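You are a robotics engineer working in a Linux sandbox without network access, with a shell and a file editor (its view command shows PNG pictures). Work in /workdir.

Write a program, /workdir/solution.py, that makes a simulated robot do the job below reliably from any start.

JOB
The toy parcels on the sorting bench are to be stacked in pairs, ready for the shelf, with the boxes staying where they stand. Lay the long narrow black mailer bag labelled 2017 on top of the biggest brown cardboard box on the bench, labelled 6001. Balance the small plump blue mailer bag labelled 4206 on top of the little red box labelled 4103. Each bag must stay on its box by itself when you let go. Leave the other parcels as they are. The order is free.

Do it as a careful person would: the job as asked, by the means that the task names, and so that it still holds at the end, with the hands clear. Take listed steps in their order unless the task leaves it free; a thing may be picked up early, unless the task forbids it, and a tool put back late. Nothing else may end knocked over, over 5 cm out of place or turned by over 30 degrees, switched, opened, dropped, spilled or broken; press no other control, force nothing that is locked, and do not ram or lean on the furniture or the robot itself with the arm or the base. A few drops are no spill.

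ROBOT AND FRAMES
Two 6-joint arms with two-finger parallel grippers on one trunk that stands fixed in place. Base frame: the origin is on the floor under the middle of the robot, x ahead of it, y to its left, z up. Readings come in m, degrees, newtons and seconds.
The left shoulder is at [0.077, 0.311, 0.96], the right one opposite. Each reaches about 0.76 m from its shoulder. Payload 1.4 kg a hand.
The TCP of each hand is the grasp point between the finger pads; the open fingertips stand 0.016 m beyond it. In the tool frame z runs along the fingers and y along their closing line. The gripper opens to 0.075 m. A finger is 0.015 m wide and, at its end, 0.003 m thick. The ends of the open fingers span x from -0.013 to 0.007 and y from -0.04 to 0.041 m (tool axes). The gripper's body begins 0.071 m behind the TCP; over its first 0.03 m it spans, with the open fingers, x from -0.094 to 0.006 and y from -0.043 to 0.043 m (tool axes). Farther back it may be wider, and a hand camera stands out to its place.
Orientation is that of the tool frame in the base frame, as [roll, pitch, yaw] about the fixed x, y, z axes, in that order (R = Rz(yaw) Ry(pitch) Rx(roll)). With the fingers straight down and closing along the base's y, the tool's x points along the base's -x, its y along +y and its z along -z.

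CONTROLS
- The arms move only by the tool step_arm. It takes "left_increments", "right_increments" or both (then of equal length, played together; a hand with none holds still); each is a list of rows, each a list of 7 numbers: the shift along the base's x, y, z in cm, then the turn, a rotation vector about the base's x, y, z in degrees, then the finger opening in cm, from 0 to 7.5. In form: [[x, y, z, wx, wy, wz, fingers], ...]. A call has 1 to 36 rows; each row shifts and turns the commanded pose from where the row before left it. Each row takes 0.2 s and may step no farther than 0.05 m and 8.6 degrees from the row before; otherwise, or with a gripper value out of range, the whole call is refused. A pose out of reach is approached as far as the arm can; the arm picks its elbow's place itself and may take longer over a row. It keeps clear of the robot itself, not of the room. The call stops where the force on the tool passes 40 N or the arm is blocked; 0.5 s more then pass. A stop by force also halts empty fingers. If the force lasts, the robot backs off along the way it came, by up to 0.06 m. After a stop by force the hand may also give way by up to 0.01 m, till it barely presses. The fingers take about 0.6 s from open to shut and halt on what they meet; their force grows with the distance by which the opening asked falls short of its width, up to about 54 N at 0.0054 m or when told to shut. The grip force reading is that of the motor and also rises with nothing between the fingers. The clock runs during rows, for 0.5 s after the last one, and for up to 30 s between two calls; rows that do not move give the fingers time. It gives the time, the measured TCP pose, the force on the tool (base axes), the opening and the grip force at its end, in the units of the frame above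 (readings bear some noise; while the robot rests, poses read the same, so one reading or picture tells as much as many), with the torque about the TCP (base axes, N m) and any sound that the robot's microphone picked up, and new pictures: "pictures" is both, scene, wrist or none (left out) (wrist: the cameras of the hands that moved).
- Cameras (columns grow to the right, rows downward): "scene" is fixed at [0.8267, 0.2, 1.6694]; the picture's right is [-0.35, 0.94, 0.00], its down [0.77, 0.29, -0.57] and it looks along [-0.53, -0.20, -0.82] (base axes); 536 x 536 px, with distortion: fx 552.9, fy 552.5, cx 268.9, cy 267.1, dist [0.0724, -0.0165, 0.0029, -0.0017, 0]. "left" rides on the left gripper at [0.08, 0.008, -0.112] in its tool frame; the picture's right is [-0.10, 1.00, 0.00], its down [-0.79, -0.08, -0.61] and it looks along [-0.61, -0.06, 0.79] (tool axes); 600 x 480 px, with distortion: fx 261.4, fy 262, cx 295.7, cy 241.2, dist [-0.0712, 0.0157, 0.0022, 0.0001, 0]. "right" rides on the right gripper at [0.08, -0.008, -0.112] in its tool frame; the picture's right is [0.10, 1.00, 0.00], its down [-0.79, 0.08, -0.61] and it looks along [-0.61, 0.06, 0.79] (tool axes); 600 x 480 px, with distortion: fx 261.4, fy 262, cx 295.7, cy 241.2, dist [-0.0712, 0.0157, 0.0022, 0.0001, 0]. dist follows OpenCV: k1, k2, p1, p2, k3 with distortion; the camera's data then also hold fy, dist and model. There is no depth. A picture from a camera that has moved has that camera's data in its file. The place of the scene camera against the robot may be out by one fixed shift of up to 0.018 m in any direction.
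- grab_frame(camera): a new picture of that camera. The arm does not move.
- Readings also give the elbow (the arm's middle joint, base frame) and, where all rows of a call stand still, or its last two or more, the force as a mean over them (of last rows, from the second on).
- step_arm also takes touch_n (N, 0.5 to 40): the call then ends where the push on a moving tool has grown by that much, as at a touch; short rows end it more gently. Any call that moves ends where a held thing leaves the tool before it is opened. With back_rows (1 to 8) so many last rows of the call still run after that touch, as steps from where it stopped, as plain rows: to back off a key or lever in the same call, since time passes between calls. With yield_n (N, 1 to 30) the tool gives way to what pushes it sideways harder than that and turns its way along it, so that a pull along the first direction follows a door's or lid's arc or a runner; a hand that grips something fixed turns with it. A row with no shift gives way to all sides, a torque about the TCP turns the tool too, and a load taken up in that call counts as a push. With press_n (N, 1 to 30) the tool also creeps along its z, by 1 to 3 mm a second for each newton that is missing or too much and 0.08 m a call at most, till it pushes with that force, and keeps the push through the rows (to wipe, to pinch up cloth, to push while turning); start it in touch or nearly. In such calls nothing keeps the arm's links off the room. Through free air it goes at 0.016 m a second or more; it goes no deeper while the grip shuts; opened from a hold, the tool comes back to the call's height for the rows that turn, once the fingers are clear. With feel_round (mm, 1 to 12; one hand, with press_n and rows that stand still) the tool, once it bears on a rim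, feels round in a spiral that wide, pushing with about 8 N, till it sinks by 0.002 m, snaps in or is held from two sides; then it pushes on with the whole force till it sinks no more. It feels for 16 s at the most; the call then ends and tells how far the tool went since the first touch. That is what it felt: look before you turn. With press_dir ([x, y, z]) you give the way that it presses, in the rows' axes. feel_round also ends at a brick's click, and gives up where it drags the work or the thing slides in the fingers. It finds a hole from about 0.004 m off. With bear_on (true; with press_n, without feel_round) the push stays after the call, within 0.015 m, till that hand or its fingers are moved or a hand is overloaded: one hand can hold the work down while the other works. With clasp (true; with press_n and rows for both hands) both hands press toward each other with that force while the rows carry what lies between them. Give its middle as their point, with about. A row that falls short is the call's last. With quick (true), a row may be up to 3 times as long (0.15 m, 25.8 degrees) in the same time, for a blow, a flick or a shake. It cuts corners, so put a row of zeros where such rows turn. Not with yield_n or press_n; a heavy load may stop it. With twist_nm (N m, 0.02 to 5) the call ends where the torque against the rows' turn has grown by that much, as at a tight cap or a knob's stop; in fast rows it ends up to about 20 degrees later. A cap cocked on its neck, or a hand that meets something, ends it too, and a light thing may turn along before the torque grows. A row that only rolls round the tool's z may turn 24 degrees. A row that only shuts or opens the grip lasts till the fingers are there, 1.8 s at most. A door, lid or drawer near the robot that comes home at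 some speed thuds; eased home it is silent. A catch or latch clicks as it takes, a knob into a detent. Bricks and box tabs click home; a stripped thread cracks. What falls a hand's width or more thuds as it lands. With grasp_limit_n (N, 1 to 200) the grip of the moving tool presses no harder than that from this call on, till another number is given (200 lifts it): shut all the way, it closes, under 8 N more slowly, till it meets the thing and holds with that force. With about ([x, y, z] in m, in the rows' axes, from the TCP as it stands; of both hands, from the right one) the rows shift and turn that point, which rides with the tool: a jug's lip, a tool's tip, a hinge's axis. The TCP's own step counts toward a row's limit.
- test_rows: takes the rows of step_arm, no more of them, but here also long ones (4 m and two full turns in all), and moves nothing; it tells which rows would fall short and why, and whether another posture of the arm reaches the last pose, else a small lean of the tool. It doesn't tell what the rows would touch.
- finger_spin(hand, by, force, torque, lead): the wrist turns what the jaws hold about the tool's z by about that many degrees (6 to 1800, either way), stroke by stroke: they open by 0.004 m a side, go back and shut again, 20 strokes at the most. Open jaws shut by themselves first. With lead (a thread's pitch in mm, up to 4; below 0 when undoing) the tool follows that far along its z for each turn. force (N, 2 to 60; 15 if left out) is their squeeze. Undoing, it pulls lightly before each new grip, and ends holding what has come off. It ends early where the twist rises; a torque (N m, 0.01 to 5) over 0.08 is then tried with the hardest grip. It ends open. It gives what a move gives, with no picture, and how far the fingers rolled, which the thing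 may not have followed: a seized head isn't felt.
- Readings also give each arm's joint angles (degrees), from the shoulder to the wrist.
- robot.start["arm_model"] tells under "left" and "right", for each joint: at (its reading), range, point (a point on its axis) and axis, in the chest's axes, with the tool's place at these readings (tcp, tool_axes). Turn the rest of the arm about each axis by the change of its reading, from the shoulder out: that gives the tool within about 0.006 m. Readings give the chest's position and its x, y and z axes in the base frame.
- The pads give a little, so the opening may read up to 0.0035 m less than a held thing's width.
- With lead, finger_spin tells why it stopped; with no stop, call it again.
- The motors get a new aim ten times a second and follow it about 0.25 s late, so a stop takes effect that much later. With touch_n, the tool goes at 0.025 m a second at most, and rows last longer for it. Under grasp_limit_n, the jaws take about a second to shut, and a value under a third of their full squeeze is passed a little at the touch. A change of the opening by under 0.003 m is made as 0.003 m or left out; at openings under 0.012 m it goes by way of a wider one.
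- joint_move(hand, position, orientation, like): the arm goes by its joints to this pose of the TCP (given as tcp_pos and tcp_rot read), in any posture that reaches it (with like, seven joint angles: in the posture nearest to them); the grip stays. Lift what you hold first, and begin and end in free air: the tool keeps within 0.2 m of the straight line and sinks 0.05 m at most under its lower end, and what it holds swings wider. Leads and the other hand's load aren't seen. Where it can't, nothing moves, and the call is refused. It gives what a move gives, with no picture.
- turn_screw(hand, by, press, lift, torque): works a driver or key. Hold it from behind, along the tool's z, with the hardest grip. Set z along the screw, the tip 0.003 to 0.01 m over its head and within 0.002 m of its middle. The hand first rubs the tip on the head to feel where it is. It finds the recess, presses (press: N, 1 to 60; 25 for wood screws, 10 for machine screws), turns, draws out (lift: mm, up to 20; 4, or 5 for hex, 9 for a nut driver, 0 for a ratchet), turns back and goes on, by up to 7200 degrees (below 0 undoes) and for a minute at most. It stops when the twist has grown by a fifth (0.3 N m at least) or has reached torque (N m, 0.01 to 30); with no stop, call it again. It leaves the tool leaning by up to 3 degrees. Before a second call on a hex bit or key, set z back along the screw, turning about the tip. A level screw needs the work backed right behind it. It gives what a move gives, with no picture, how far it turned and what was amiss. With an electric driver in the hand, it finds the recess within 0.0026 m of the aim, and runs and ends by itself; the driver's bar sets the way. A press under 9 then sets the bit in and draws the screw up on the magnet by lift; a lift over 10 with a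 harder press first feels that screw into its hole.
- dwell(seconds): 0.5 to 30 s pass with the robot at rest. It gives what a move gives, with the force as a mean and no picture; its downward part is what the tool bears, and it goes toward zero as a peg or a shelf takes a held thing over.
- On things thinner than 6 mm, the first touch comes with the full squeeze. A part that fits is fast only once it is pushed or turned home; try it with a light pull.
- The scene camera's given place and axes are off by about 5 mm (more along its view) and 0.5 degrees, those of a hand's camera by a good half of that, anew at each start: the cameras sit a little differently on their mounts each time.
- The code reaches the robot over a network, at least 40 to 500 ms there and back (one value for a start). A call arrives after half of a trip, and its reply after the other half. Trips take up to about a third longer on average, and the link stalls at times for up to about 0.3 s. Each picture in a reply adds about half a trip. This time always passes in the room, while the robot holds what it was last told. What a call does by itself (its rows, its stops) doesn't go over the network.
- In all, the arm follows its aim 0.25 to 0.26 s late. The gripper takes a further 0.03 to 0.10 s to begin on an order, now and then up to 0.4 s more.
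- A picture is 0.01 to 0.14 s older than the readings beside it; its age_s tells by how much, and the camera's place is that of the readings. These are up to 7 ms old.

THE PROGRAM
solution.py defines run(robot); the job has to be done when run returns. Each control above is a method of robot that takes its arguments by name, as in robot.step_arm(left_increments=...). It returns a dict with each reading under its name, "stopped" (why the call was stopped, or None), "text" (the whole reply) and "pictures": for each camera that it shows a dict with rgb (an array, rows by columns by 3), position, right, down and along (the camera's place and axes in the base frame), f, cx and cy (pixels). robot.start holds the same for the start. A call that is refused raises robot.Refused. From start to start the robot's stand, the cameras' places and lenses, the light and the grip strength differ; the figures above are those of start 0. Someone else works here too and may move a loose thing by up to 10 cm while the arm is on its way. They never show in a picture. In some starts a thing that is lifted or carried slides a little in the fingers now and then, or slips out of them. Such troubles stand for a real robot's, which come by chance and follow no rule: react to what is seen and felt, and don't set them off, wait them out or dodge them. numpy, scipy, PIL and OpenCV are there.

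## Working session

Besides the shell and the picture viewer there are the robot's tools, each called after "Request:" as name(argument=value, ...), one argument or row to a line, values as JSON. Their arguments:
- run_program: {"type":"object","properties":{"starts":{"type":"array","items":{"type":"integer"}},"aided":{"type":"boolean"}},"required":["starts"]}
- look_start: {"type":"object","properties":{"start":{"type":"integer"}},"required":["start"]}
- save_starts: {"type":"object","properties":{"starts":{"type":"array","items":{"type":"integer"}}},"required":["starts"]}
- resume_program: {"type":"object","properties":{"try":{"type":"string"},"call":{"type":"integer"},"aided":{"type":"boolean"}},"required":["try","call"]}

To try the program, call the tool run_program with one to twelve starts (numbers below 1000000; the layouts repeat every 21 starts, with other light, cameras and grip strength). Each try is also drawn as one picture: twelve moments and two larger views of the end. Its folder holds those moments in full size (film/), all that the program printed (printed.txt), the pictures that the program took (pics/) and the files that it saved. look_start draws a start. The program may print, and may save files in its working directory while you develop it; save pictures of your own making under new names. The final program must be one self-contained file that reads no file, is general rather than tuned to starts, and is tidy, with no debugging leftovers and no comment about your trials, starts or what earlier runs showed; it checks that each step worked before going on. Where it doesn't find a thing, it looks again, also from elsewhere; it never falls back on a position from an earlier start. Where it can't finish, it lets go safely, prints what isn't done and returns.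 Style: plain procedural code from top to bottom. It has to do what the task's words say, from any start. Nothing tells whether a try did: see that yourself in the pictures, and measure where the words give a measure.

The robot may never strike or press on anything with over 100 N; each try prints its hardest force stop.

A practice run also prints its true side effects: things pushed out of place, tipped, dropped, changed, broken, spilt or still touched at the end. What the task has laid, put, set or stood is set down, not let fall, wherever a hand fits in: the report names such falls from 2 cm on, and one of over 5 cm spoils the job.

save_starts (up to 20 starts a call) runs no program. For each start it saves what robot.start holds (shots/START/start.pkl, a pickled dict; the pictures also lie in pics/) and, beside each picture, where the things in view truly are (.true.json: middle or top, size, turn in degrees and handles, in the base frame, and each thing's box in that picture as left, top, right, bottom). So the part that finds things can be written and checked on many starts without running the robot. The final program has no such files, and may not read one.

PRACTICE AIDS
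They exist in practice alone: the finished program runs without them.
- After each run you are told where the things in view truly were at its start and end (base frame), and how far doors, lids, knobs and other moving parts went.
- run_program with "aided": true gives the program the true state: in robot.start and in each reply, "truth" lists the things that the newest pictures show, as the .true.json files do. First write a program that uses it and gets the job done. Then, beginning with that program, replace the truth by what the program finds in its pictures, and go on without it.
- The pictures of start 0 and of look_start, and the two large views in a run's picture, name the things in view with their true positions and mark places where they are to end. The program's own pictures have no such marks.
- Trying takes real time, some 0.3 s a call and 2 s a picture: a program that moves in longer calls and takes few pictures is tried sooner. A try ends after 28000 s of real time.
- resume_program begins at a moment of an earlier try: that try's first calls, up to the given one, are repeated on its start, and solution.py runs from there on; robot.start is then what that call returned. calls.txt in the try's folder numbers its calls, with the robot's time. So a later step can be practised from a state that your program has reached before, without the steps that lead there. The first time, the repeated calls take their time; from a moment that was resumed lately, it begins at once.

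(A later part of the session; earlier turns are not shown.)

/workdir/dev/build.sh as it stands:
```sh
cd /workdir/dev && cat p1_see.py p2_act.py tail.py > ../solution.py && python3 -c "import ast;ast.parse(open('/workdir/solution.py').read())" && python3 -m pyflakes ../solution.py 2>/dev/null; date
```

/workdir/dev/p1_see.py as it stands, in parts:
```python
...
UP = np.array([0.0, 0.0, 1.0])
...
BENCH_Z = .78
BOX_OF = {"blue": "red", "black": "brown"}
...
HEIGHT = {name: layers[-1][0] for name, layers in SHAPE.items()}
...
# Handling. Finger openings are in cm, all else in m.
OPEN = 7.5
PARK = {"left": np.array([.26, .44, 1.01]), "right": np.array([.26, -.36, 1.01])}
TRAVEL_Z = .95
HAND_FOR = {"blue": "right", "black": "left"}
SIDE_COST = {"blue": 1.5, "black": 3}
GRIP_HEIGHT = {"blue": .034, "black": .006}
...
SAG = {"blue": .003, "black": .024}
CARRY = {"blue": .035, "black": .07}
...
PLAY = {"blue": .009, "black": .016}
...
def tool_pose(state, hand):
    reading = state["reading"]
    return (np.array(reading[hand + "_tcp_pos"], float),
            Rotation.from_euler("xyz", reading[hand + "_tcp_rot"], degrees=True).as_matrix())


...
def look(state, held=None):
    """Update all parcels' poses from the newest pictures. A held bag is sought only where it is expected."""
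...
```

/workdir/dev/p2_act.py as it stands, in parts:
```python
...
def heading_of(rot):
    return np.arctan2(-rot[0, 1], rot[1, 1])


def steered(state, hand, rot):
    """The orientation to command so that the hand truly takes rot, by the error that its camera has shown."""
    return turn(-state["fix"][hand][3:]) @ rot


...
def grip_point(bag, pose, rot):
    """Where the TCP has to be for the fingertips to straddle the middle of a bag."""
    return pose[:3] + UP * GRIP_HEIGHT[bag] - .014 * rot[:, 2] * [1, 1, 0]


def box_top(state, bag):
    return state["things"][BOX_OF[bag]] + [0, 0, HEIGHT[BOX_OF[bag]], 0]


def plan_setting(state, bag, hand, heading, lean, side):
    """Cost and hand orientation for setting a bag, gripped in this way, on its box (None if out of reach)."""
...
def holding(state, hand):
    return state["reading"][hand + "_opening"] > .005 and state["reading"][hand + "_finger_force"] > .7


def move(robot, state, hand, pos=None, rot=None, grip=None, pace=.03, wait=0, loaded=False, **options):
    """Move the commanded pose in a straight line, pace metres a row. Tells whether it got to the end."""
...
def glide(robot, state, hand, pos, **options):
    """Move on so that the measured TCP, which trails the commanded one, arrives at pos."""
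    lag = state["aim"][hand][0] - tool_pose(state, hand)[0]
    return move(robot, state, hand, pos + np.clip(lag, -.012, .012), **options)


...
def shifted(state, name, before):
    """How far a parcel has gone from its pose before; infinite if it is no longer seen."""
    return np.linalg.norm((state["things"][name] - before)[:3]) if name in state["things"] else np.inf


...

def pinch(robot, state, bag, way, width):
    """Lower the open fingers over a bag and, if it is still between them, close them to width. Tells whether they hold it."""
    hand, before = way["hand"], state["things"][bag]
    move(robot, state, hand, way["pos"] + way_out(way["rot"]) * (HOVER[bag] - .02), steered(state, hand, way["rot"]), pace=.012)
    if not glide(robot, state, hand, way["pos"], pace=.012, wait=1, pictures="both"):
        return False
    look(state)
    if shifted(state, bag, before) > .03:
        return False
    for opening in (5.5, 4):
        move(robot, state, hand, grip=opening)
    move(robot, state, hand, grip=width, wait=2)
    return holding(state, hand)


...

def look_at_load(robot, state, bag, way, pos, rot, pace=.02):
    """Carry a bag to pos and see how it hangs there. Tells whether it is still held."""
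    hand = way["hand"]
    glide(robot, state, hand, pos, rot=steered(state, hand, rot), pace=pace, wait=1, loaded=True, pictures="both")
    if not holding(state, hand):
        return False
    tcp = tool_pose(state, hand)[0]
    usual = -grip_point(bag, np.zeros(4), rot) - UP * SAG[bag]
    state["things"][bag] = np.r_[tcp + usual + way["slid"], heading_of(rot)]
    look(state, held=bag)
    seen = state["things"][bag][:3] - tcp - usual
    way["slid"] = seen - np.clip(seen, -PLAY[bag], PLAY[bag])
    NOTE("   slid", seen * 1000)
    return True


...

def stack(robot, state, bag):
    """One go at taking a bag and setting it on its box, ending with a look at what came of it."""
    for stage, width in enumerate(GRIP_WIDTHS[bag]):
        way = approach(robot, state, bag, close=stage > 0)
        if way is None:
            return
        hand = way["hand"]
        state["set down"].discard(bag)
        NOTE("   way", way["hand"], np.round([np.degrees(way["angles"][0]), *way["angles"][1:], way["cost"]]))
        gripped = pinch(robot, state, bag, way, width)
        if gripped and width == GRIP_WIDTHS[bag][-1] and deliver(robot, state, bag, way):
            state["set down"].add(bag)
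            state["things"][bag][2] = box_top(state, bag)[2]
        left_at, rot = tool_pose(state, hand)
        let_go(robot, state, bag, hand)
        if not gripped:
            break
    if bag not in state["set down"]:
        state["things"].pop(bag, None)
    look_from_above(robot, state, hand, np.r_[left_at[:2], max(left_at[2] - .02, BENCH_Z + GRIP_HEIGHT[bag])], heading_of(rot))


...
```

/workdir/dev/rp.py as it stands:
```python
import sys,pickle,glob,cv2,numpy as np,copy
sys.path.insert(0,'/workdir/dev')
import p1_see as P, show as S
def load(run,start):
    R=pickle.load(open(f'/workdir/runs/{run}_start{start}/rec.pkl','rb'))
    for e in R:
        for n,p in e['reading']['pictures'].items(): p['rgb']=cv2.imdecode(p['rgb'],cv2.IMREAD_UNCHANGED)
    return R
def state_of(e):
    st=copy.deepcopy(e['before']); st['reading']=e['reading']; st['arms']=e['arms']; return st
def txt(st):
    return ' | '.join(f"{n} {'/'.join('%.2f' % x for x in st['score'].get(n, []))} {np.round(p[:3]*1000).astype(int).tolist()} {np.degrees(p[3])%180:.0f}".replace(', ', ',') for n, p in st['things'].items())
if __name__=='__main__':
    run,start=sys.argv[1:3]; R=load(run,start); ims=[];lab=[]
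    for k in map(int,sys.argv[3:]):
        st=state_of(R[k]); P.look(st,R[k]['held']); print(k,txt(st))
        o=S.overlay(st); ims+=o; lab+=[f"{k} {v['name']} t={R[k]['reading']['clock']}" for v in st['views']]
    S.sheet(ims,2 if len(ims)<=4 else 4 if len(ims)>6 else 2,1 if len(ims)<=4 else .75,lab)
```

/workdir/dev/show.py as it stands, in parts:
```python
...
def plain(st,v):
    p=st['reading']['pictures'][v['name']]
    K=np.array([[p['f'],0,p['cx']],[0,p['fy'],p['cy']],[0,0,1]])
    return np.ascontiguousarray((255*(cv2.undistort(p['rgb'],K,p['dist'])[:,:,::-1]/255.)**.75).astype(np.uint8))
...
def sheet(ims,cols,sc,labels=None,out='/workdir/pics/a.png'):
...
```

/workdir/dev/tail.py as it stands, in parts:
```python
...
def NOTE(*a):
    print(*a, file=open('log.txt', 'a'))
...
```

```bash
cd /workdir/dev; grep -n "grasp_limit" *.py | cut -c1-200; ls ../runs | tr '\n' ' '; sed -n 1,12p ../runs/011_start0/calls.txt | cut -c1-200
```

```text
e3.py:8:    r=go(robot,h,g=g,hold=4,tag='shut',grasp_limit_n=lim or 200)
e3.py:14:    r=go(robot,h,g=7.5,hold=3,grasp_limit_n=200)
e5.py:29:        move(robot,state,hand,grip=g,wait=4,grasp_limit_n=lim)
e5.py:43:        for gg in (o+1.5,o+3): move(robot,state,hand,grip=min(gg,OPEN),wait=1,grasp_limit_n=200)
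e7.py:38:                move(robot,state,hand,grip=0,wait=2,grasp_limit_n=g)
e7.py:56:        g=2.; move(robot,state,hand,grip=g+1.5,wait=1,pictures='wrist',grasp_limit_n=200); out+=' open '+rel(state,hand)
002_start0 003_start0 004_start2 005_start0 005_start1 005_start10 005_start14 005_start3 005_start5 006_start1 006_start2 006_start3 006_start4 006_start6 006_start8 007_start0 007_start1 007_start11 007_start13 007_start16 007_start2 007_start3 007_start5 007_start6 007_start7 007_start8 007_start9 008_start0 008_start1 008_start11 008_start13 008_start16 008_start2 008_start3 008_start5 008_start6 008_start7 008_start8 008_start9 010_start0 010_start1 010_start2 010_start4 010_start5 010_start6 011_start0 011_start1 011_start10 011_start11 011_start12 011_start13 011_start14 011_start15 011_start3 011_start7 011_start8 011_start9 1 5.2 s step_arm
2 7.9 s step_arm
3 10.8 s step_arm
4 13.7 s step_arm
5 15.8 s step_arm
6 17.6 s step_arm
7 20.0 s step_arm
8 21.2 s step_arm
9 22.1 s step_arm
10 23.0 s step_arm
11 24.7 s step_arm
12 26.6 s step_arm
```

```bash
cd /workdir/dev; cat > stat.py <<'EOF'
import sys,re,glob
# per pinch: hand, lean, tcp z at close, opening, force at close; following forces while carried
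for d in sorted(sum([glob.glob(f'/workdir/runs/{r}_start*') for r in sys.argv[2:]],[]),key=lambda d:(d.split('_start')[0],int(d.split('start')[-1]))):
    L=open(d+'/log.txt').read().split('\n')
    blocks=[];cur=None
    for l in L:
        if l.startswith('   way'):
            cur={'way':l.split(None,1)[1],'rows':[]}; blocks.append(cur)
        m=re.match(r'  (\w) t=([\d.]+) p=\[(.*?)\] .* Fz=(\S+) o=(\S+) gf=(\S+) (.*)',l)
        if m and cur is not None: cur['rows'].append((float(m[3].split()[2]),float(m[5]),float(m[6]),float(m[4])))
    for b in blocks:
        if not b['way'].startswith(sys.argv[1]): continue
        R=[r for r in b['rows'] if r[1]<.028]
        if not R: print(d.split('/')[-1],b['way'],'no close'); continue
        z0=R[0][0]; low=[r for r in R if abs(r[0]-z0)<.006]; k=0
        while k<len(R) and abs(R[k][0]-z0)<.007: k+=1
        c=R[k-1]
        print(d.split('/')[-1].replace('_start','/').ljust(8),re.sub(r'[\s.]+',' ',b['way'].split('[')[1])[:-1].ljust(14),f"z{c[0]*1000:.0f} o{c[1]*1000:.0f} g{c[2]} Fz{c[3]}",'->',' '.join(f"{r[2]}" for r in R[k:]))
EOF
mv stat.py gstat.py; python3 gstat.py left 010 011 | grep -v -- '-> $'; python3 gstat.py right 010 011
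```

```text
010/0    -5 10 0 11     z796 o21 g5.9 Fz7.5 -> 5.4 7.8 5.1 5.6 3.2
010/1     3 30 0 30     z799 o22 g3.5 Fz4.2 -> 0.5
010/1     5 30 0 31     z799 o22 g6.5 Fz6.7 -> 5.2 5.4 5.2 5.1 5.1
010/2     0 20 0 20     z800 o22 g6.3 Fz9.6 -> 4.3 4.5 2.1 2.3 2.3
010/4    -5 30 0 31     z798 o23 g5.8 Fz4.7 -> 2.9 3.7 3.1 3.5 3.4 3.3
010/5    349 15 0 17    z800 o23 g5.8 Fz5.2 -> 3.3 2.0 2.2 2.1 1.4 1.0
010/6    -2 5 0 5       z798 o23 g3.0 Fz6.4 -> 2.6 2.1 1.9 1.7 2.1
011/0    -7 10 0 12     z796 o23 g8.0 Fz7.7 -> 4.9 0.0
011/0    356 5 0 6      z797 o23 g6.5 Fz7.4 -> 5.8 4.6 4.5 4.2 4.6 4.1
011/1    -5 30 0 31     z801 o21 g3.3 Fz4.8 -> 2.5 2.2 2.4 1.6 1.8
011/3     5 5 -5 21     z797 o23 g7.4 Fz5.6 -> 5.9 6.1 6.0 6.0 5.8
011/7     7 30 0 32     z804 o22 g3.3 Fz4.9 -> 3.0 2.1 1.6 0.0
011/7    15 30 0 33     z896 o22 g8.0 Fz0.4 -> 7.0 6.8 6.1 6.2 6.5
011/8     5 20 0 21     z805 o22 g5.3 Fz0.6 -> 3.1 1.7 2.0 2.3 2.4
011/9    -12 5 0 8      z798 o21 g5.0 Fz4.5 -> 3.9 4.0 4.4 3.5 3.7
011/10   -2 25 0 25     z804 o23 g7.3 Fz6.2 -> 5.0 4.9 4.5 5.5 4.6
011/11   -0 20 0 20     z796 o22 g6.2 Fz6.0 -> 4.3 3.8 2.5 1.6 1.3
011/12   -5 25 0 26     z800 o21 g6.5 Fz7.1 -> 5.6 5.9 3.9 0.4
011/12   20 30 0 34     z895 o23 g6.5 Fz1.8 -> 4.8 5.4 4.6 5.1 4.9
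011/13   -7 20 0 22     z800 o22 g5.5 Fz6.9 -> 4.9 4.6 5.0 5.2 4.4
011/14    1 25 0 25     z808 o22 g6.3 Fz7.2 -> 4.9 5.0 4.7 4.9 5.1
011/15   -2 15 0 16     z800 o23 g6.5 Fz7.0 -> 4.3 4.5 3.5 3.7 3.5 3.6
010/0    89 0 0 15      z814 o24 g5.7 Fz2.5 -> 5.7 5.5 5.6 5.7 5.5
010/0    285 0 0 13     z819 o25 g6.4 Fz3.7 -> 5.5 6.6 5.8 5.7 5.8 5.7
010/1    89 0 -5 23     z815 o25 g6.5 Fz3.6 -> 5.4 5.2 5.2 5.1 5.2
010/1    276 0 5 22     z830 o23 g4.5 Fz0.1 -> 3.7 3.8 2.6 3.6 3.7
010/2    89 0 0 15      z812 o25 g1.2 Fz1.7 -> 0.7
010/2    91 0 0 15      z810 o24 g7.8 Fz1.3 -> 7.1 6.9 6.0 6.9 6.3
010/4    90 5 0 20      z818 o24 g6.2 Fz1.5 -> 6.0 5.2 5.1 5.3 5.3
010/5    90 0 0 15      z818 o26 g7.4 Fz2.7 -> 6.6 6.0 5.1 4.6 5.5
010/6    89 0 0 15      z815 o23 g7.8 Fz3.7 -> 4.4 4.4 4.6 4.3 4.9
011/0    90 0 0 15      z813 o25 g6.3 Fz2.6 -> 6.1 5.6 5.2 4.8 5.2
011/1    89 0 -5 23     z814 o24 g7.5 Fz5.2 -> 6.2 6.5 5.8 6.5 5.5
011/3    92 0 0 15      z814 o24 g8.5 Fz1.4 -> 7.6 7.0 7.7 7.3 7.1
011/7    90 0 0 15      z811 o24 g5.9 Fz2.9 -> 5.3 5.6 5.6 5.0 4.9
011/8    89 0 0 15      z814 o25 g4.6 Fz4.1 -> 4.5 4.6 5.0 4.8 4.7
011/9    90 0 0 15      z814 o23 g3.2 Fz2.4 -> 1.1 1.1 0.8 0.8 0.6
011/9    90 0 0 15      z854 o25 g0.8 Fz0.7 -> 0.4
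011/9    91 0 0 15      z854 o26 g6.9 Fz1.7 -> 7.1 6.6 6.4 6.0 7.0
011/10   90 0 -5 23     z805 o26 g5.7 Fz3.0 -> 5.3 5.5 5.6 5.2 5.2
011/11   89 0 0 15      z808 o24 g7.2 Fz1.9 -> 6.8 6.4 6.9 6.7 6.5
011/12   91 0 -5 23     z817 o25 g7.3 Fz0.9 -> 6.9 6.3 6.2 6.0 6.0
011/13   90 0 0 15      z819 o24 g7.7 Fz3.1 -> 6.5 6.7 5.7 5.9 5.7
011/14   90 0 -5 23     z816 o24 g6.8 Fz2.6 -> 6.2 5.8 6.4 6.1 6.7
011/15   89 0 0 15      z813 o24 g6.9 Fz2.2 -> 6.3 6.2 6.4 5.7 6.7
```

```bash
cd /workdir/runs; cat ../dev/e7.py | sed -n 1,75p; for d in 008_start*; do echo $d; cat $d/printed.txt | cut -c1-210; done | head -70
```

```text
def bagat(state,p):
    T=[t for t in state['reading']['truth'] if t['name']=='mailer bag' and np.linalg.norm(np.array(t['centre'][:2])-p[:2])<.125]
    return min(T,key=lambda t:np.linalg.norm(np.array(t['centre'][:2])-p[:2])) if T else {'centre':[0,0,0]}
def rel(state,hand,full=False):
    p=tool_pose(state['reading'],hand)[0]; t=bagat(state,p)
    k=sorted(t.get('corners',[]))
    return (f"{np.round((np.array(t['centre'])-p)*1000).astype(int).tolist()}"+(f"{[round((c[2]-p[2])*1000) for c in k]}" if full else '')).replace(' ','')
def run(robot):
    S=robot.start; sid=START(robot)
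    state={'reading':S,'arms':S['arm_model'],'aim':{h:tool_pose(S,h) for h in HANDS},'grip':{h:OPEN for h in HANDS}}
    c=np.array(S['truth'][0]['centre']); box=np.array(S['truth'][1]['centre']); hand='left'; yaw=0
    move(robot,state,'right',[.26,-.36,1.01])
    z,g,twice=VAR(sid); lean=25
    for dest,z0,z1 in ((box[:2],0,.095),(c[:2].copy(),.095,0))[:NT]:
        for i in range(2):
            R=hand_rot(yaw,lean,0); G=np.r_[c[:2],.80+z0]
            move(robot,state,hand,G+(-.11*R[:,2],.05*UP)[i],R,pictures='wrist')
            t=bagat(state,c); c=np.array(t['centre'])
            if 'corners' in t:
                k=np.array(sorted(t['corners'])); e=k[2]+k[3]-k[0]-k[1]; yaw=np.arctan2(e[1],e[0])
        G=np.r_[c[:2],z+z0]-[.008,0,0]
        glide(robot,state,hand,np.r_[G[:2],.835+z0],pace=.015)
        glide(robot,state,hand,G,pace=.012,wait=1)
        r=state['reading']; out=f"z{z} g{g} {twice}: z={r['left_tcp_pos'][2]-z0:.3f} F={r['left_wrist_force'][2]}"
        if twice:
            move(robot,state,hand,grip=2.,wait=3)
            move(robot,state,hand,G+UP*.035,grip=4.,wait=1)
            move(robot,state,hand,G+UP*.055,grip=OPEN,wait=1,pictures='wrist'); c=np.array(bagat(state,c)['centre'])
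            G=np.r_[c[:2],z+z0]-[.008,0,0]
            glide(robot,state,hand,np.r_[G[:2],.835+z0],pace=.015)
            glide(robot,state,hand,G,pace=.012,wait=1,pictures='wrist')
            r=state['reading']; out+=f" z={r['left_tcp_pos'][2]-z0:.3f} F={r['left_wrist_force'][2]}"
        for gg in (5,3,1.6):
            move(robot,state,hand,grip=gg)
        if g>3:
            last=1
            for k in range(6):
                move(robot,state,hand,grip=0,wait=2,grasp_limit_n=g)
                o=state['reading']['left_opening']
                if abs(o-last)<.001: break
                last=o
            out+=f' k{k}'
        else: move(robot,state,hand,grip=g,wait=2)
        out+=f" o={state['reading']['left_opening']}"
        p=tool_pose(state['reading'],hand)[0]; r=state['reading']
        out+=f" z={p[2]-z0:.3f} gf={r['left_finger_force']}"
        for q,pace,pic in ((p+UP*.04,.01,0),(np.r_[p[:2],.955],.02,1),(np.r_[dest-[.008,0],.945],.015,1)):
            for k in range(3):
                if move(robot,state,hand,q,R,pace=pace,pictures='wrist' if pic else 'none'): break
                out+=' s'
            if pic: out+=' '+rel(state,hand,q[2]<.95)
        move(robot,state,hand,wait=15,pictures='wrist'); out+=' '+rel(state,hand)
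        out+=f" o={state['reading']['left_opening']} gf={state['reading']['left_finger_force']}"
        q=np.r_[dest-[.008,0],.812+z1]
        move(robot,state,hand,q+UP*.01,pace=.015); glide(robot,state,hand,q,pace=.01)
        g=2.; move(robot,state,hand,grip=g+1.5,wait=1,pictures='wrist',grasp_limit_n=200); out+=' open '+rel(state,hand)
        move(robot,state,hand,q+UP*.025,grip=g+2,pace=.006,pictures='wrist'); out+=rel(state,hand)
        move(robot,state,hand,q+UP*.05,grip=g+3,pace=.01,pictures='wrist'); out+=rel(state,hand)
        move(robot,state,hand,q+UP*.05-.06*R[:,2],grip=OPEN,pace=.02,pictures='wrist')
        t=bagat(state,dest); c=np.array(t['centre']); out+=f" END {np.round((c[:2]-dest)*1000)} {c[2]-z1:.3f}"
        print(out)
NT=1
def VAR(sid): return {0:(.785,10,0),1:(.785,10,0),2:(.785,10,0),3:(.785,16,0),5:(.785,16,0),7:(.785,16,0),13:(.785,16,0),6:(.785,1.3,0),8:(.785,1.3,0),9:(.785,12,1),11:(.785,12,1),16:(.785,12,1)}[sid]
008_start0
z0.785 g10 0: z=0.802 F=9.0 k2 o=0.0115 z=0.801 gf=7.7 [6,-3,-14] [7,-9,-17][-37,-57,29,4] [8,-9,-16] o=0.0021 gf=23.6 open [5,-9,-17][10,-6,-33][8,-6,-56] END [-2. -5.] 0.796
008_start1
z0.785 g10 0: z=0.806 F=9.9 k1 o=0.0122 z=0.806 gf=6.9 [4,-4,-18] [5,-2,-21][-21,-40,-9,-25] [8,1,-25] o=0.004 gf=8.3 open [4,3,-28][10,3,-21][9,9,-31] END [-14.  29.] 0.796
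008_start11
z0.785 g12 1: z=0.799 F=7.4 z=0.796 F=4.6 k1 o=0.0144 z=0.796 gf=7.4 [-1,-4,-1] [-2,-7,-4][18,1,-18,-38] [-1,-6,-4] o=0.0144 gf=8.4 open [-7,-7,-16][-4,-10,-32][-5,-10,-57] END [-13.  -9.] 0.796
008_start13
z0.785 g16 0: z=0.802 F=10.2 k2 o=0.0107 z=0.801 gf=15.6 [6,-3,-13] [6,-2,-11][-25,10,-41,-18] [8,-2,-12] o=0.0105 gf=15.6 open [4,6,-10][3,8,-10][2,13,-13] END [ 0. 61.] 0.794
008_start16
z0.785 g12 1: z=0.803 F=10.3 z=0.804 F=6.7 k1 o=0.0131 z=0.810 gf=9.9 [-15,9,-38] [-12,13,-38][-61,-53,-16,0] [-15,12,-39] o=0.0014 gf=26.2 open [-13,5,-21][-11,6,-43][-12,7,-69] END [-19.   7.] 0.796
008_start2
z0.785 g10 0: z=0.802 F=9.8 k1 o=0.0161 z=0.799 gf=7.9 [6,-6,-16] [7,-7,-18][-29,-33,-18,-13] [7,-7,-18] o=0.0131 gf=7.8 open [4,1,-19][5,-1,-31][4,-2,-58] END [-5.  0.] 0.796
008_start3
z0.785 g16 0: z=0.795 F=7.5 k1 o=0.0091 z=0.792 gf=14.5 s [34,3,-152] [-411,-80,-945][] [-411,-80,-945] o=0.0 gf=17.2 open [-412,-80,-906][-411,-80,-924][-411,-80,-950] END [-420.  -80.] -0.095
008_start5
z0.785 g16 0: z=0.800 F=8.3 k1 o=0.0073 z=0.806 gf=22.3 [-8,-5,-15] [-5,-2,-16][27,4,-51,-66] [-2,-2,-19] o=0.0065 gf=16.9 open [-8,-3,-22][-6,-6,-38][-7,-5,-66] END [-14.  -4.] 0.796
008_start6
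z0.785 g1.3 0: z=0.804 F=9.0 o=0.0129 z=0.805 gf=0.7 [-19,19,-152] [-410,-81,-946][] [-410,-81,-946] o=0.0129 gf=0.1 open [-412,-80,-907][-410,-81,-924][-411,-81,-949] END [-420.  -80.] -0.095
008_start7
z0.785 g16 0: z=0.806 F=9.5 k1 o=0.0106 z=0.805 gf=14.3 [3,-3,-15] [2,-3,-17][-15,-1,-49,-32] [2,-5,-16] o=0.008 gf=17.8 open [3,6,-17][2,4,-33][2,4,-69] END [-6.  5.] 0.796
008_start8
z0.785 g1.3 0: z=0.805 F=10.1 o=0.013 z=0.809 gf=6.7 [-7,3,-23] [-5,5,-24][-24,-38,-18,-25] [-5,5,-24] o=0.0124 gf=2.7 open [-4,13,-16][-3,10,-38][-2,9,-66] END [-11.   9.] 0.797
008_start9
z0.785 g12 1: z=0.800 F=10.5 z=0.798 F=8.1 k3 o=0.0067 z=0.802 gf=17.2 [10,-5,-13] [10,-7,-14][-16,-35,3,-15] [11,-4,-19] o=0.005 gf=9.1 open [9,7,-18][11,7,-32][10,8,-58] END [0. 7.] 0.796
```

```bash
cd /workdir/dev; python3 - <<'EOF'
s=open('p2_act.py').read()
s=s.replace('''def pinch(robot''','''def tighten(robot, state, hand):
    """Close the fingers a little at a time until they press firmly on a soft bag. Tells whether they hold it."""
    while state["reading"][hand + "_finger_force"] < FIRM and state["grip"][hand] - .4 > NARROWEST:
        move(robot, state, hand, grip=state["grip"][hand] - .4, wait=2)
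    return holding(state, hand)


def pinch(robot''',1)
s=s.replace('''    move(robot, state, hand, grip=width, wait=2)
    return holding(state, hand)
''','''    move(robot, state, hand, grip=width, wait=2)
    return tighten(robot, state, hand)
''',1)
a=s.index('def look_at_load(robot'); b=s.index('def stack(robot')
s=s[:a]+'''def look_at_load(state, bag, way, rot):
    """See in the newest pictures where the parcels are and how far the held bag has slid in the fingers."""
    tcp = tool_pose(state, way["hand"])[0]
    usual = -grip_point(bag, np.zeros(4), rot) - UP * SAG[bag]
    state["things"][bag] = np.r_[tcp + usual + way["slid"], heading_of(rot)]
    look(state, held=bag)
    seen = state["things"][bag][:3] - tcp - usual
    way["slid"] = seen - np.clip(seen, -PLAY[bag], PLAY[bag])
    NOTE("   slid", seen * 1000)


def lower(robot, state, bag, way, target, rot):
    """Lower a held bag on to its box. Tells whether it got there and the box is still seen under it."""
    hand, box = way["hand"], BOX_OF[bag]
    before = state["things"][box]
    if move(robot, state, hand, target + UP * .012, pace=.01, loaded=True):
        glide(robot, state, hand, target, pace=.005, loaded=True)
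    move(robot, state, hand, pictures="both")
    look_at_load(state, bag, way, rot)
    return tool_pose(state, hand)[0][2] < target[2] + .02 and shifted(state, box, before) < .012


def deliver(robot, state, bag, way):
    """Lift a gripped bag, carry it over its box and lower it; failing that, put it back. Tells whether it is on the box."""
    hand, box, rot, taken = way["hand"], BOX_OF[bag], way["rot"], tool_pose(state, way["hand"])[0]
    pos = aside = np.r_[taken[:2], max(BENCH_Z + HEIGHT[box] + GRIP_HEIGHT[bag] + CARRY[bag], taken[2] + .03)]
    way["slid"] = np.zeros(3)
    move(robot, state, hand, taken + UP * .035, pace=.008, wait=1, loaded=True)
    if not tighten(robot, state, hand):
        return False
    for _ in range(10):
        glide(robot, state, hand, pos, rot=steered(state, hand, rot), pace=.02, wait=1, loaded=True, pictures="both")
        if holding(state, hand):
            look_at_load(state, bag, way, rot)
        if not (holding(state, hand) and tighten(robot, state, hand)):
            return False
        setting = box in state["things"] and plan_setting(state, bag, hand, *way["angles"])
        if not setting:
            if pos is aside:
                break
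            pos, rot = aside, way["rot"]
            continue
        rot = setting[1]
        target = grip_point(bag, box_top(state, bag), rot) + UP * SAG[bag] - way["slid"]
        over_box = pos is not aside and np.linalg.norm((target - tool_pose(state, hand)[0])[:2]) < PLAY[bag]
        pos = target + UP * (CARRY[bag] - SAG[bag])
        if over_box:
            if lower(robot, state, bag, way, target, rot):
                return True
            if not (tighten(robot, state, hand) and move(robot, state, hand, pos, pace=.01, loaded=True)):
                return False
            pos, rot = aside, way["rot"]
    move(robot, state, hand, aside, steered(state, hand, way["rot"]), pace=.02, loaded=True)
    move(robot, state, hand, taken + UP * SAG[bag], pace=.01, loaded=True)
    return False


'''+s[b:]
open('p2_act.py','w').write(s)
s=open('p1_see.py').read()
s=s.replace('''OPEN = 7.5
''','''OPEN = 7.5
NARROWEST = 1.25
FIRM = 4.0
''')
open('p1_see.py','w').write(s)
EOF
sh build.sh
```

```text
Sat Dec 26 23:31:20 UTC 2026
```

Request:
run_program(
  starts=[16,17,18,19,20,21,22,23,24,25,26,27],
)

```text
start 16: the program ran to its end; ended at 115 s after 60 calls; force stops 0; side effects: none; picture: runs/012_start16/film.png
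truly, at the start (base frame, m): mailer bag middle [0.466, 0.226, 0.805], turned 0.0 degrees; parcel box middle [0.47, 0.03, 0.827], turned -90.0 degrees; mailer bag middle [0.46, -0.32, 0.821], turned -90.0 degrees; parcel box middle [0.45, -0.16, 0.801], turned -90.0 degrees
truly, at the end (base frame, m): mailer bag middle [0.466, 0.028, 0.891]; parcel box middle [0.47, 0.03, 0.827], turned -90.0 degrees; mailer bag middle [0.45, -0.162, 0.856]; parcel box middle [0.45, -0.16, 0.801], turned -90.0 degrees
The blue bag 4206 lies on the red box 4103, 0.3 cm from its middle.
The black bag 2017 lies on the brown box 6001, 0.5 cm from its middle.

start 17: the program ran to its end; ended at 125 s after 58 calls; force stops 0; side effects: none; picture: runs/012_start17/film.png
truly, at the start (base frame, m): mailer bag middle [0.466, 0.226, 0.805], turned 0.0 degrees; parcel box middle [0.47, 0.03, 0.827], turned -90.0 degrees; mailer bag middle [0.46, -0.32, 0.821], turned -90.0 degrees; parcel box middle [0.45, -0.16, 0.801], turned -90.0 degrees
truly, at the end (base frame, m): mailer bag middle [0.471, 0.031, 0.891]; parcel box middle [0.47, 0.03, 0.827], turned -90.0 degrees; mailer bag middle [0.452, -0.166, 0.857]; parcel box middle [0.45, -0.16, 0.801], turned -90.0 degrees
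The blue bag 4206 lies on the red box 4103, 0.6 cm from its middle.
The black bag 2017 lies on the brown box 6001, 0.3 cm from its middle.

start 18: the program ran to its end; ended at 122 s after 56 calls; force stops 0; side effects: none; picture: runs/012_start18/film.png
truly, at the start (base frame, m): mailer bag middle [0.466, 0.226, 0.805], turned 0.0 degrees; parcel box middle [0.47, 0.03, 0.827], turned -90.0 degrees; mailer bag middle [0.46, -0.32, 0.821], turned -90.0 degrees; parcel box middle [0.45, -0.16, 0.801], turned -90.0 degrees
truly, at the end (base frame, m): mailer bag middle [0.489, 0.032, 0.892]; parcel box middle [0.47, 0.03, 0.827], turned -90.0 degrees; mailer bag middle [0.452, -0.158, 0.855]; parcel box middle [0.45, -0.16, 0.801], turned -90.0 degrees
The blue bag 4206 lies on the red box 4103, 0.4 cm from its middle.
The black bag 2017 lies on the brown box 6001, 1.8 cm from its middle.

start 19: the program ran to its end; ended at 119 s after 55 calls; force stops 0; side effects: none; picture: runs/012_start19/film.png
truly, at the start (base frame, m): mailer bag middle [0.466, 0.226, 0.805], turned 0.0 degrees; parcel box middle [0.47, 0.03, 0.827], turned -90.0 degrees; mailer bag middle [0.46, -0.32, 0.821], turned -90.0 degrees; parcel box middle [0.45, -0.16, 0.801], turned -90.0 degrees
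truly, at the end (base frame, m): mailer bag middle [0.467, 0.024, 0.892]; parcel box middle [0.47, 0.03, 0.827], turned -90.0 degrees; mailer bag middle [0.444, -0.252, 0.856]; parcel box middle [0.439, -0.259, 0.801], turned -90.0 degrees
The blue bag 4206 lies on the red box 4103, 0.8 cm from its middle.
The black bag 2017 lies on the brown box 6001, 0.4 cm from its middle.

start 20: the program ran to its end; ended at 355 s after 124 calls; force stops 0; side effects: mailer on the floor; mailer was dropped, not set down; picture: runs/012_start20/film.png
truly, at the start (base frame, m): mailer bag middle [0.466, 0.226, 0.805], turned 0.0 degrees; parcel box middle [0.47, 0.03, 0.827], turned -90.0 degrees; mailer bag middle [0.46, -0.32, 0.821], turned -90.0 degrees; parcel box middle [0.45, -0.16, 0.801], turned -90.0 degrees
truly, at the end (base frame, m): mailer bag middle [0.337, 0.238, 0.017]; parcel box middle [0.469, 0.03, 0.827], turned -90.0 degrees; mailer bag middle [0.459, -0.164, 0.855]; parcel box middle [0.45, -0.16, 0.801], turned -90.0 degrees
The blue bag 4206 lies on the red box 4103, 0.9 cm from its middle.
Not done: the black bag 2017 does not lie on the brown box 6001.

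start 21: the program ran to its end; ended at 121 s after 56 calls; force stops 0; side effects: none; picture: runs/012_start21/film.png
truly, at the start (base frame, m): mailer bag middle [0.416, 0.276, 0.805], turned 0.0 degrees; parcel box middle [0.42, 0.08, 0.827], turned -90.0 degrees; mailer bag middle [0.41, -0.27, 0.821], turned -90.0 degrees; parcel box middle [0.4, -0.11, 0.801], turned -90.0 degrees; mailer bag middle [0.682, -0.089, 0.807], turned -90.0 degrees
truly, at the end (base frame, m): mailer bag middle [0.417, 0.082, 0.891]; parcel box middle [0.42, 0.08, 0.827], turned -90.0 degrees; mailer bag middle [0.414, -0.112, 0.856]; parcel box middle [0.4, -0.11, 0.801], turned -90.0 degrees; parcel box middle [0.65, -0.425, 0.815], turned -84.0 degrees
The blue bag 4206 lies on the red box 4103, 1.3 cm from its middle.
The black bag 2017 lies on the brown box 6001, 0.5 cm from its middle.

start 22: the program ran to its end; ended at 136 s after 58 calls; force stops 0; side effects: none; picture: runs/012_start22/film.png
truly, at the start (base frame, m): mailer bag middle [0.516, 0.226, 0.805], turned 0.0 degrees; parcel box middle [0.52, 0.03, 0.827], turned -90.0 degrees; mailer bag middle [0.51, -0.32, 0.821], turned -90.0 degrees; parcel box middle [0.5, -0.16, 0.801], turned -90.0 degrees
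truly, at the end (base frame, m): mailer bag middle [0.521, 0.031, 0.891]; parcel box middle [0.52, 0.03, 0.827], turned -90.0 degrees; mailer bag middle [0.508, -0.162, 0.856]; parcel box middle [0.5, -0.16, 0.801], turned -90.0 degrees
The blue bag 4206 lies on the red box 4103, 0.5 cm from its middle.
The black bag 2017 lies on the brown box 6001, 0.3 cm from its middle.

start 23: the program ran to its end; ended at 124 s after 56 calls; force stops 0; side effects: none; picture: runs/012_start23/film.png
truly, at the start (base frame, m): mailer bag middle [0.466, 0.226, 0.805], turned 0.0 degrees; parcel box middle [0.47, 0.03, 0.827], turned -90.0 degrees; mailer bag middle [0.46, -0.32, 0.821], turned -90.0 degrees; parcel box middle [0.45, -0.16, 0.801], turned -90.0 degrees
truly, at the end (base frame, m): mailer bag middle [0.462, 0.025, 0.891]; parcel box middle [0.47, 0.03, 0.827], turned -90.0 degrees; mailer bag middle [0.447, -0.159, 0.857]; parcel box middle [0.45, -0.16, 0.801], turned -90.0 degrees
The blue bag 4206 lies on the red box 4103, 0.4 cm from its middle.
The black bag 2017 lies on the brown box 6001, 0.7 cm from its middle.

start 24: the program ran to its end; ended at 122 s after 62 calls; force stops 0; side effects: none; picture: runs/012_start24/film.png
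truly, at the start (base frame, m): mailer bag middle [0.416, 0.276, 0.805], turned 0.0 degrees; parcel box middle [0.42, 0.08, 0.827], turned -90.0 degrees; mailer bag middle [0.41, -0.27, 0.821], turned -90.0 degrees; parcel box middle [0.4, -0.11, 0.801], turned -90.0 degrees
truly, at the end (base frame, m): mailer bag middle [0.41, 0.065, 0.891]; parcel box middle [0.42, 0.08, 0.827], turned -90.0 degrees; mailer bag middle [0.413, -0.114, 0.855]; parcel box middle [0.4, -0.11, 0.801], turned -90.0 degrees; parcel box middle [0.65, -0.425, 0.815], turned -84.0 degrees
The blue bag 4206 lies on the red box 4103, 1.0 cm from its middle.
The black bag 2017 lies on the brown box 6001, 1.8 cm from its middle.

start 25: the program ran to its end; ended at 114 s after 55 calls; force stops 0; side effects: none; picture: runs/012_start25/film.png
truly, at the start (base frame, m): mailer bag middle [0.516, 0.226, 0.805], turned 0.0 degrees; parcel box middle [0.52, 0.03, 0.827], turned -90.0 degrees; mailer bag middle [0.51, -0.32, 0.821], turned -90.0 degrees; parcel box middle [0.5, -0.16, 0.801], turned -90.0 degrees
truly, at the end (base frame, m): mailer bag middle [0.526, 0.024, 0.891]; parcel box middle [0.52, 0.03, 0.827], turned -90.0 degrees; mailer bag middle [0.502, -0.16, 0.856]; parcel box middle [0.5, -0.16, 0.801], turned -90.0 degrees
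The blue bag 4206 lies on the red box 4103, 0.0 cm from its middle.
The black bag 2017 lies on the brown box 6001, 0.8 cm from its middle.

start 26: the program ran to its end; ended at 106 s after 55 calls; force stops 0; side effects: none; picture: runs/012_start26/film.png
truly, at the start (base frame, m): mailer bag middle [0.466, 0.226, 0.805], turned 0.0 degrees; parcel box middle [0.47, 0.03, 0.827], turned -90.0 degrees; mailer bag middle [0.46, -0.32, 0.821], turned -90.0 degrees; parcel box middle [0.45, -0.16, 0.801], turned -90.0 degrees
truly, at the end (base frame, m): mailer bag middle [0.463, 0.029, 0.891]; parcel box middle [0.47, 0.03, 0.827], turned -90.0 degrees; mailer bag middle [0.456, -0.155, 0.856]; parcel box middle [0.45, -0.16, 0.801], turned -90.0 degrees
The blue bag 4206 lies on the red box 4103, 1.0 cm from its middle.
The black bag 2017 lies on the brown box 6001, 0.6 cm from its middle.

start 27: the program ran to its end; ended at 142 s after 59 calls; force stops 0; side effects: none; picture: runs/012_start27/film.png
truly, at the start (base frame, m): mailer bag middle [0.416, 0.276, 0.805], turned 0.0 degrees; parcel box middle [0.42, 0.08, 0.827], turned -90.0 degrees; mailer bag middle [0.41, -0.27, 0.821], turned -90.0 degrees; parcel box middle [0.4, -0.11, 0.801], turned -90.0 degrees; mailer bag middle [0.682, -0.089, 0.807], turned -90.0 degrees
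truly, at the end (base frame, m): mailer bag middle [0.423, 0.087, 0.891]; parcel box middle [0.42, 0.08, 0.827], turned -90.0 degrees; mailer bag middle [0.404, -0.11, 0.856]; parcel box middle [0.4, -0.11, 0.801], turned -90.0 degrees; parcel box middle [0.65, -0.425, 0.815], turned -84.0 degrees
The blue bag 4206 lies on the red box 4103, 0.2 cm from its middle.
The black bag 2017 lies on the brown box 6001, 0.8 cm from its middle.
```

View /workdir/runs/012_start20/film.png

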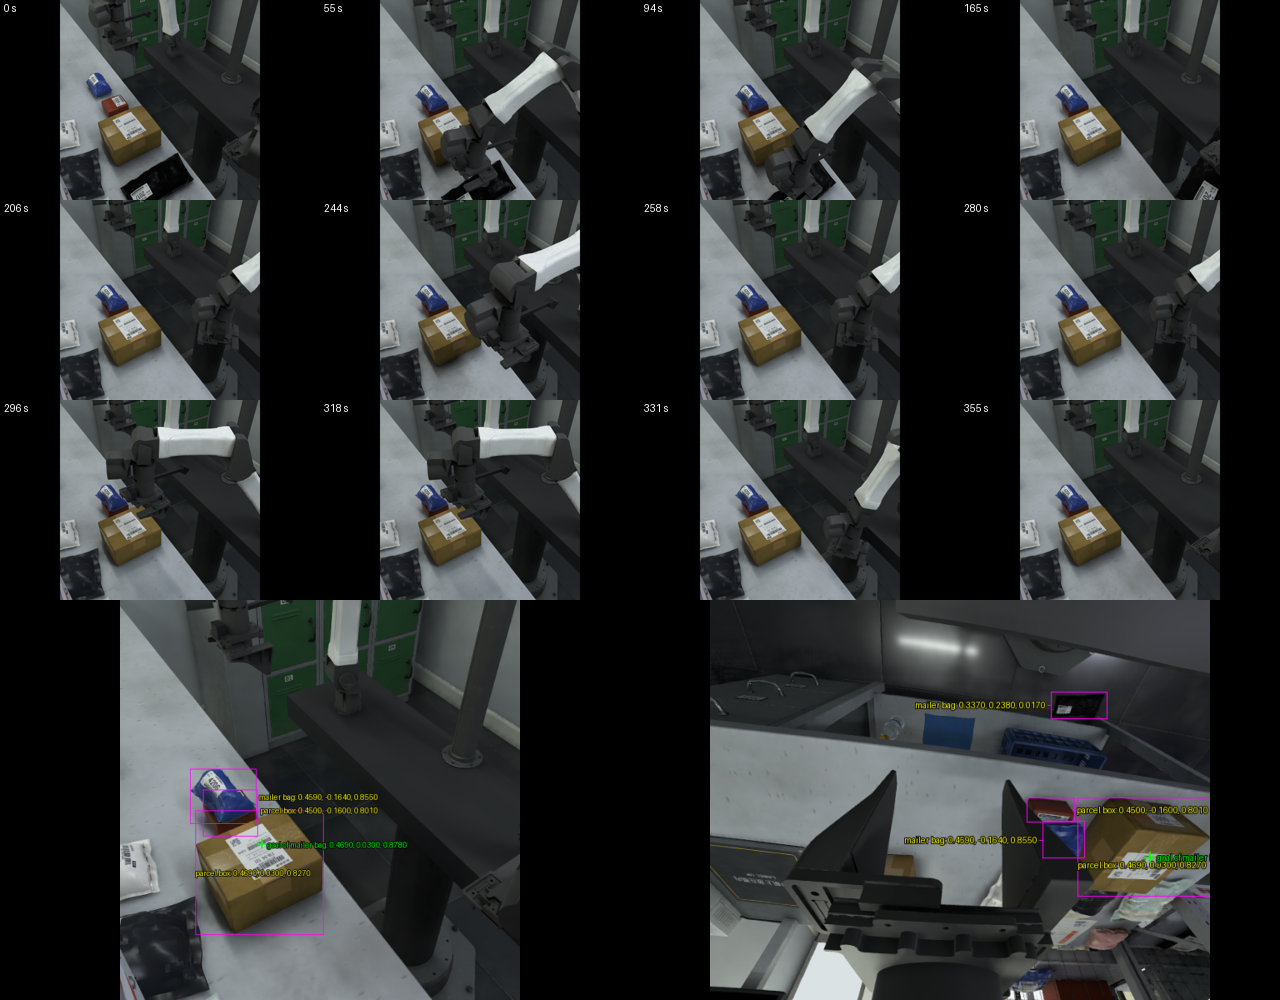

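```bash
cd /workdir/dev; python3 brief.py 012 20 | cut -c1-150 | sed -n 10,42p; python3 gstat.py left 012 | grep -v -- '-> $'; python3 gstat.py right 012
```

```text
7 r t43 [452,-179,987] o75 g0.1 :: blue 0.92/0.92 [465,-161,821] 98 | red 0.14/0.12 [456,-156,782] 0
8 l t51 [448,235,937] o75 g0.0 :: black 1.13/1.06 [473,231,781] 2 | brown 0.57/0.57 [475,29,780] 180
9 l t55 [468,233,857] o75 g0.1 :: black 1.00/0.52 [485,262,786] 3 | brown 0.60/0.60 [475,29,782] 179
10 l t58 [462,259,943] o75 g0.1 :: black 1.16/1.14 [487,262,782] 2 | brown 0.47/0.47 [475,32,783] 180
11 l t62 [481,260,859] o75 g0.0 :: black 0.77/0.77 [487,262,783] 3 | brown 0.53/0.53 [474,31,782] 179
   way left [ 3. 15.  0. 16.]
12 l t67 [489,262,811] o75 g0.2 :: black 0.58/0.56 [486,261,784] 5 | brown 0.93/0.93 [472,30,782] 180
   REACH l t82 [494,264,811] o30 g1.7
13 l t89 [468,262,840] o75 g0.1 :: black 0.64/0.54 [481,263,783] 13 | brown 0.61/0.61 [471,29,782] 179
   way left [13. 15.  0. 28.]
14 l t94 [472,260,801] o75 g0.0 :: black 0.61/0.61 [479,265,786] 12 | brown 0.88/0.88 [470,28,781] 180
15 l t108 [492,260,959] o20 g4.3 :: black  [492,260,924] 20 | brown 0.33/0.23 [470,28,780] 180 s[-3,0,-5]
   REACH l t121 [491,16,1007] o55 g0.0
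16 l t123 [360,90,1082] o75 g0.1 :: black 1.01 [481,37,866] 180 | brown 0.51/0.45 [468,28,771] 179
17 l t126 [396,77,1013] o75 g0.1 :: black 1.25/1.21 [483,37,871] 180 | brown 0.47/0.39 [469,31,780] 0
18 l t130 [446,59,944] o75 g0.0 :: black 0.96/0.96 [482,30,876] 1 | brown 0.51/0.50 [469,23,784] 1
   way left [ 1. 15.  0. 15.]
19 l t135 [450,50,903] o75 g0.1 :: black 0.68/0.67 [483,25,882] 2 | brown 0.46/0.46 [468,19,783] 1
20 l t156 [465,34,947] o75 g0.2 :: black 0.81/-0.77 [622,-167,781] 178 | brown 0.85/0.84 [466,22,791] 0
21 l t165 [225,462,998] o75 g0.1 :: black 0.64/-0.43 [277,269,778] 95 | brown 0.98/0.94 [464,20,783] 1
22 l t173 [241,315,923] o75 g0.0 :: black 0.39/-0.04 [249,231,780] 81 | brown 0.96/0.96 [462,21,781] 0
23 l t177 [222,280,927] o75 g0.1 :: black MISSING | brown 0.99/0.99 [462,21,781] 1
24 l t183 [362,324,993] o75 g0.0 :: black MISSING | brown 1.22/1.22 [462,23,781] 0
   REACH l t187 [373,147,988] o75 g0.0
25 l t187 [373,147,988] o75 g0.0 :: black MISSING | brown 1.25/1.21 [464,24,782] 0
26 r t194 [389,-115,1003] o75 g0.1 :: blue 1.12/1.11 [458,-165,822] 97 | red 0.36/0.33 [449,-160,779] 1
27 l t202 [218,205,940] o75 g0.0 :: black 0.07/0.01 [242,216,776] 46 | brown 1.10/1.10 [466,28,781] 1
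28 l t206 [230,216,859] o75 g0.0 :: black 0.08/-0.05 [256,228,781] 48 | brown 1.02/1.02 [467,26,780] 1
29 l t208 [240,228,862] o75 g0.1 :: black 0.04/-0.06 [267,239,780] 48 | brown 0.98/0.98 [469,26,780] 0
30 l t211 [252,239,862] o75 g0.1 :: black MISSING | brown 0.97/0.97 [470,26,782] 0
31 l t217 [388,301,1000] o75 g0.1 :: black MISSING | brown 1.17/1.16 [470,28,781] 0
32 l t221 [401,104,1000] o75 g0.0 :: black 0.22 [240,210,781] 46 | brown 1.26/1.21 [466,25,784] 0
33 l t225 [213,194,939] o75 g0.0 :: black 0.08/0.02 [240,214,775] 42 | brown 1.14/1.14 [465,25,783] 1
012/16   32 20 0 35     z797 o22 g6.6 Fz5.8 -> 5.8 5.7 5.7 5.3 3.9 3.9
012/17   -3 15 0 16     z806 o17 g4.7 Fz5.2 -> 3.9 5.4 5.0 5.1 4.6 4.5 4.4 5.2 0.0
012/18   324 20 0 27    z804 o23 g8.8 Fz3.0 -> 4.3 3.6 4.3 5.3 4.7 4.3 4.5 3.7 4.4
012/19    1 20 0 20     z797 o21 g7.0 Fz8.9 -> 3.2 4.4 4.7 4.6 3.4 3.3 2.9
012/20   13 15 0 28     z807 o21 g5.6 Fz3.1 -> 5.0 4.3 0.1
012/21   368 10 0 12    z798 o23 g8.1 Fz9.5 -> 5.7 5.3 4.7 3.7 4.1 3.8 3.8
012/22   -1 30 0 30     z801 o22 g5.3 Fz4.2 -> 3.9 2.9 2.8 7.2 5.7 2.2 1.9 1.7 1.4 1.4 0.0
012/23    2 20 0 21     z798 o23 g7.0 Fz7.9 -> 4.5 4.7 4.6 4.4 4.5 4.9
012/24   -1 15 0 16     z795 o21 g4.7 Fz6.5 -> 2.7 3.5 3.1 3.0 2.9 3.1 2.7 2.9 3.1 2.7 0.2
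012/25   -0 30 0 30     z796 o22 g5.4 Fz0.0 -> 4.8 4.2 4.2 4.0 4.5 3.6
012/26   -2 20 0 21     z800 o22 g6.1 Fz9.4 -> 5.2 4.9 4.9 4.4 4.7 4.0
012/27   1 5 0 5        z804 o23 g5.7 Fz-0.8 -> 4.8 3.0 5.4 5.2 3.5 3.1 3.2
012/16   90 0 0 15      z815 o20 g7.8 Fz2.8 -> 7.4 6.6 6.5 5.7 6.3 6.4
012/17   90 0 0 15      z816 o23 g7.4 Fz2.2 -> 6.9 6.7 4.7 4.8 4.1 4.4
012/18   91 0 0 15      z814 o26 g7.2 Fz2.7 -> 6.1 5.6 5.0 5.8 5.2 4.8
012/19   90 0 0 15      z820 o25 g7.0 Fz-0.5 -> 6.5 6.5 5.9 5.9 5.7 6.1 5.5
012/20   90 0 0 15      z814 o26 g6.9 Fz3.9 -> 5.3 5.7 5.8 5.3 5.6 5.1
012/21   90 0 0 15      z813 o24 g7.0 Fz3.4 -> 6.3 6.5 6.0 6.1 5.8 5.6
012/22   88 0 -5 23     z815 o24 g7.3 Fz3.0 -> 7.0 6.6 6.2 6.4 6.0 6.9
012/23   90 0 0 15      z815 o24 g5.5 Fz2.2 -> 5.5 4.9 5.4 5.3 5.4 5.7
012/24   91 0 0 15      z814 o21 g6.8 Fz2.7 -> 5.2 5.5 4.5 4.6 4.2 4.2
012/25   89 5 0 20      z822 o26 g5.7 Fz2.6 -> 4.8 4.7 4.9 5.0 4.2 4.3
012/26   90 0 0 15      z816 o24 g4.5 Fz4.1 -> 4.8 3.6 7.0 7.1 6.8 6.9 6.0 6.2
012/27   91 0 0 15      z816 o26 g6.6 Fz2.9 -> 6.2 5.8 5.7 5.7 5.8 5.2
```

```bash
cd /workdir/dev; python3 - <<'EOF'
import rp,show as S,p1_see as P,numpy as np
R=rp.load('012','20'); ims=[];lab=[]
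for k in (15,16,17,19,20,21):
    st=rp.state_of(R[k]); v={'name':'left'}
    ims.append(S.plain(st,v)); lab.append(f"{k} t={R[k]['reading']['clock']}")
S.sheet(ims,3,.75,lab)
EOF
grep -v '^LOOK\|slid' ../runs/012_start20/log.txt | awk '{split($2,t,"="); if (t[2]>=107 && t[2]<=157) print}' | sed 's/stopped in row/S/; s/(left hand)//; s/: the held thing left the tool;/L/' | cut -c1-170
```

```text
  l t=108.2 p=[0.492 0.26  0.959] e=[ 2. -0. -4.] Fz=-2.4 o=0.0205 gf=4.3  
  l t=113.4 p=[0.465 0.031 0.958] e=[0. 3. 2.] Fz=-2.9 o=0.0228 gf=0.1  
  l t=115.1 p=[0.465 0.031 0.958] e=[0. 3. 2.] Fz=-2.2 o=0.0308 gf=0.1  
  l t=116.9 p=[0.465 0.031 0.958] e=[0. 3. 2.] Fz=-1.4 o=0.0398 gf=0.1  
  l t=118.8 p=[0.477 0.024 0.983] e=[12. -7.  1.] Fz=-6.6 o=0.0448 gf=0.0  
  l t=120.8 p=[0.491 0.016 1.007] e=[ 39. -25. -10.] Fz=-1.1 o=0.0548 gf=0.0  ['left hand out of reach, approached as far as the arm can: row 3 (row 3: joint 4 at its end
  l t=122.9 p=[0.36  0.09  1.082] e=[-26.  20.  -6.] Fz=3.4 o=0.0748 gf=0.1  
  l t=126.0 p=[0.396 0.077 1.013] e=[-26.  18.  -9.] Fz=-5.7 o=0.0748 gf=0.1  
  l t=130.0 p=[0.446 0.059 0.944] e=[-33.  23.  -8.] Fz=-1.7 o=0.0748 gf=0.0  
  l t=133.0 p=[0.447 0.054 0.935] e=[-31.  25.  -3.] Fz=-0.4 o=0.0748 gf=0.1  
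  l t=135.1 p=[0.45  0.05  0.903] e=[-40.  32.  18.] Fz=7.9 o=0.0746 gf=0.1  
  l t=137.8 p=[0.449 0.043 0.9  ] e=[-41.  26.  15.] Fz=9.0 o=0.0545 gf=0.1  
  l t=139.3 p=[0.447 0.04  0.897] e=[-43.  22.  11.] Fz=8.5 o=0.0389 gf=2.7  
  l t=141.4 p=[0.45  0.038 0.896] e=[-40.  20.  11.] Fz=5.0 o=0.0196 gf=7.6  
  l t=147.3 p=[0.45  0.041 0.897] e=[-41.  23.  12.] Fz=6.2 o=0.0293 gf=0.1  
  l t=149.1 p=[0.452 0.043 0.895] e=[-38.  25.  10.] Fz=4.3 o=0.0403 gf=0.0  
  l t=152.1 p=[0.419 0.062 0.907] e=[-31.  25. -15.] Fz=1.1 o=0.0453 gf=0.0  
  l t=154.1 p=[0.429 0.052 0.959] e=[-33.  26.  -9.] Fz=-5.1 o=0.0553 gf=0.0  
  l t=155.7 p=[0.465 0.034 0.947] e=[-14.   9. -16.] Fz=-7.2 o=0.075 gf=0.2  
```

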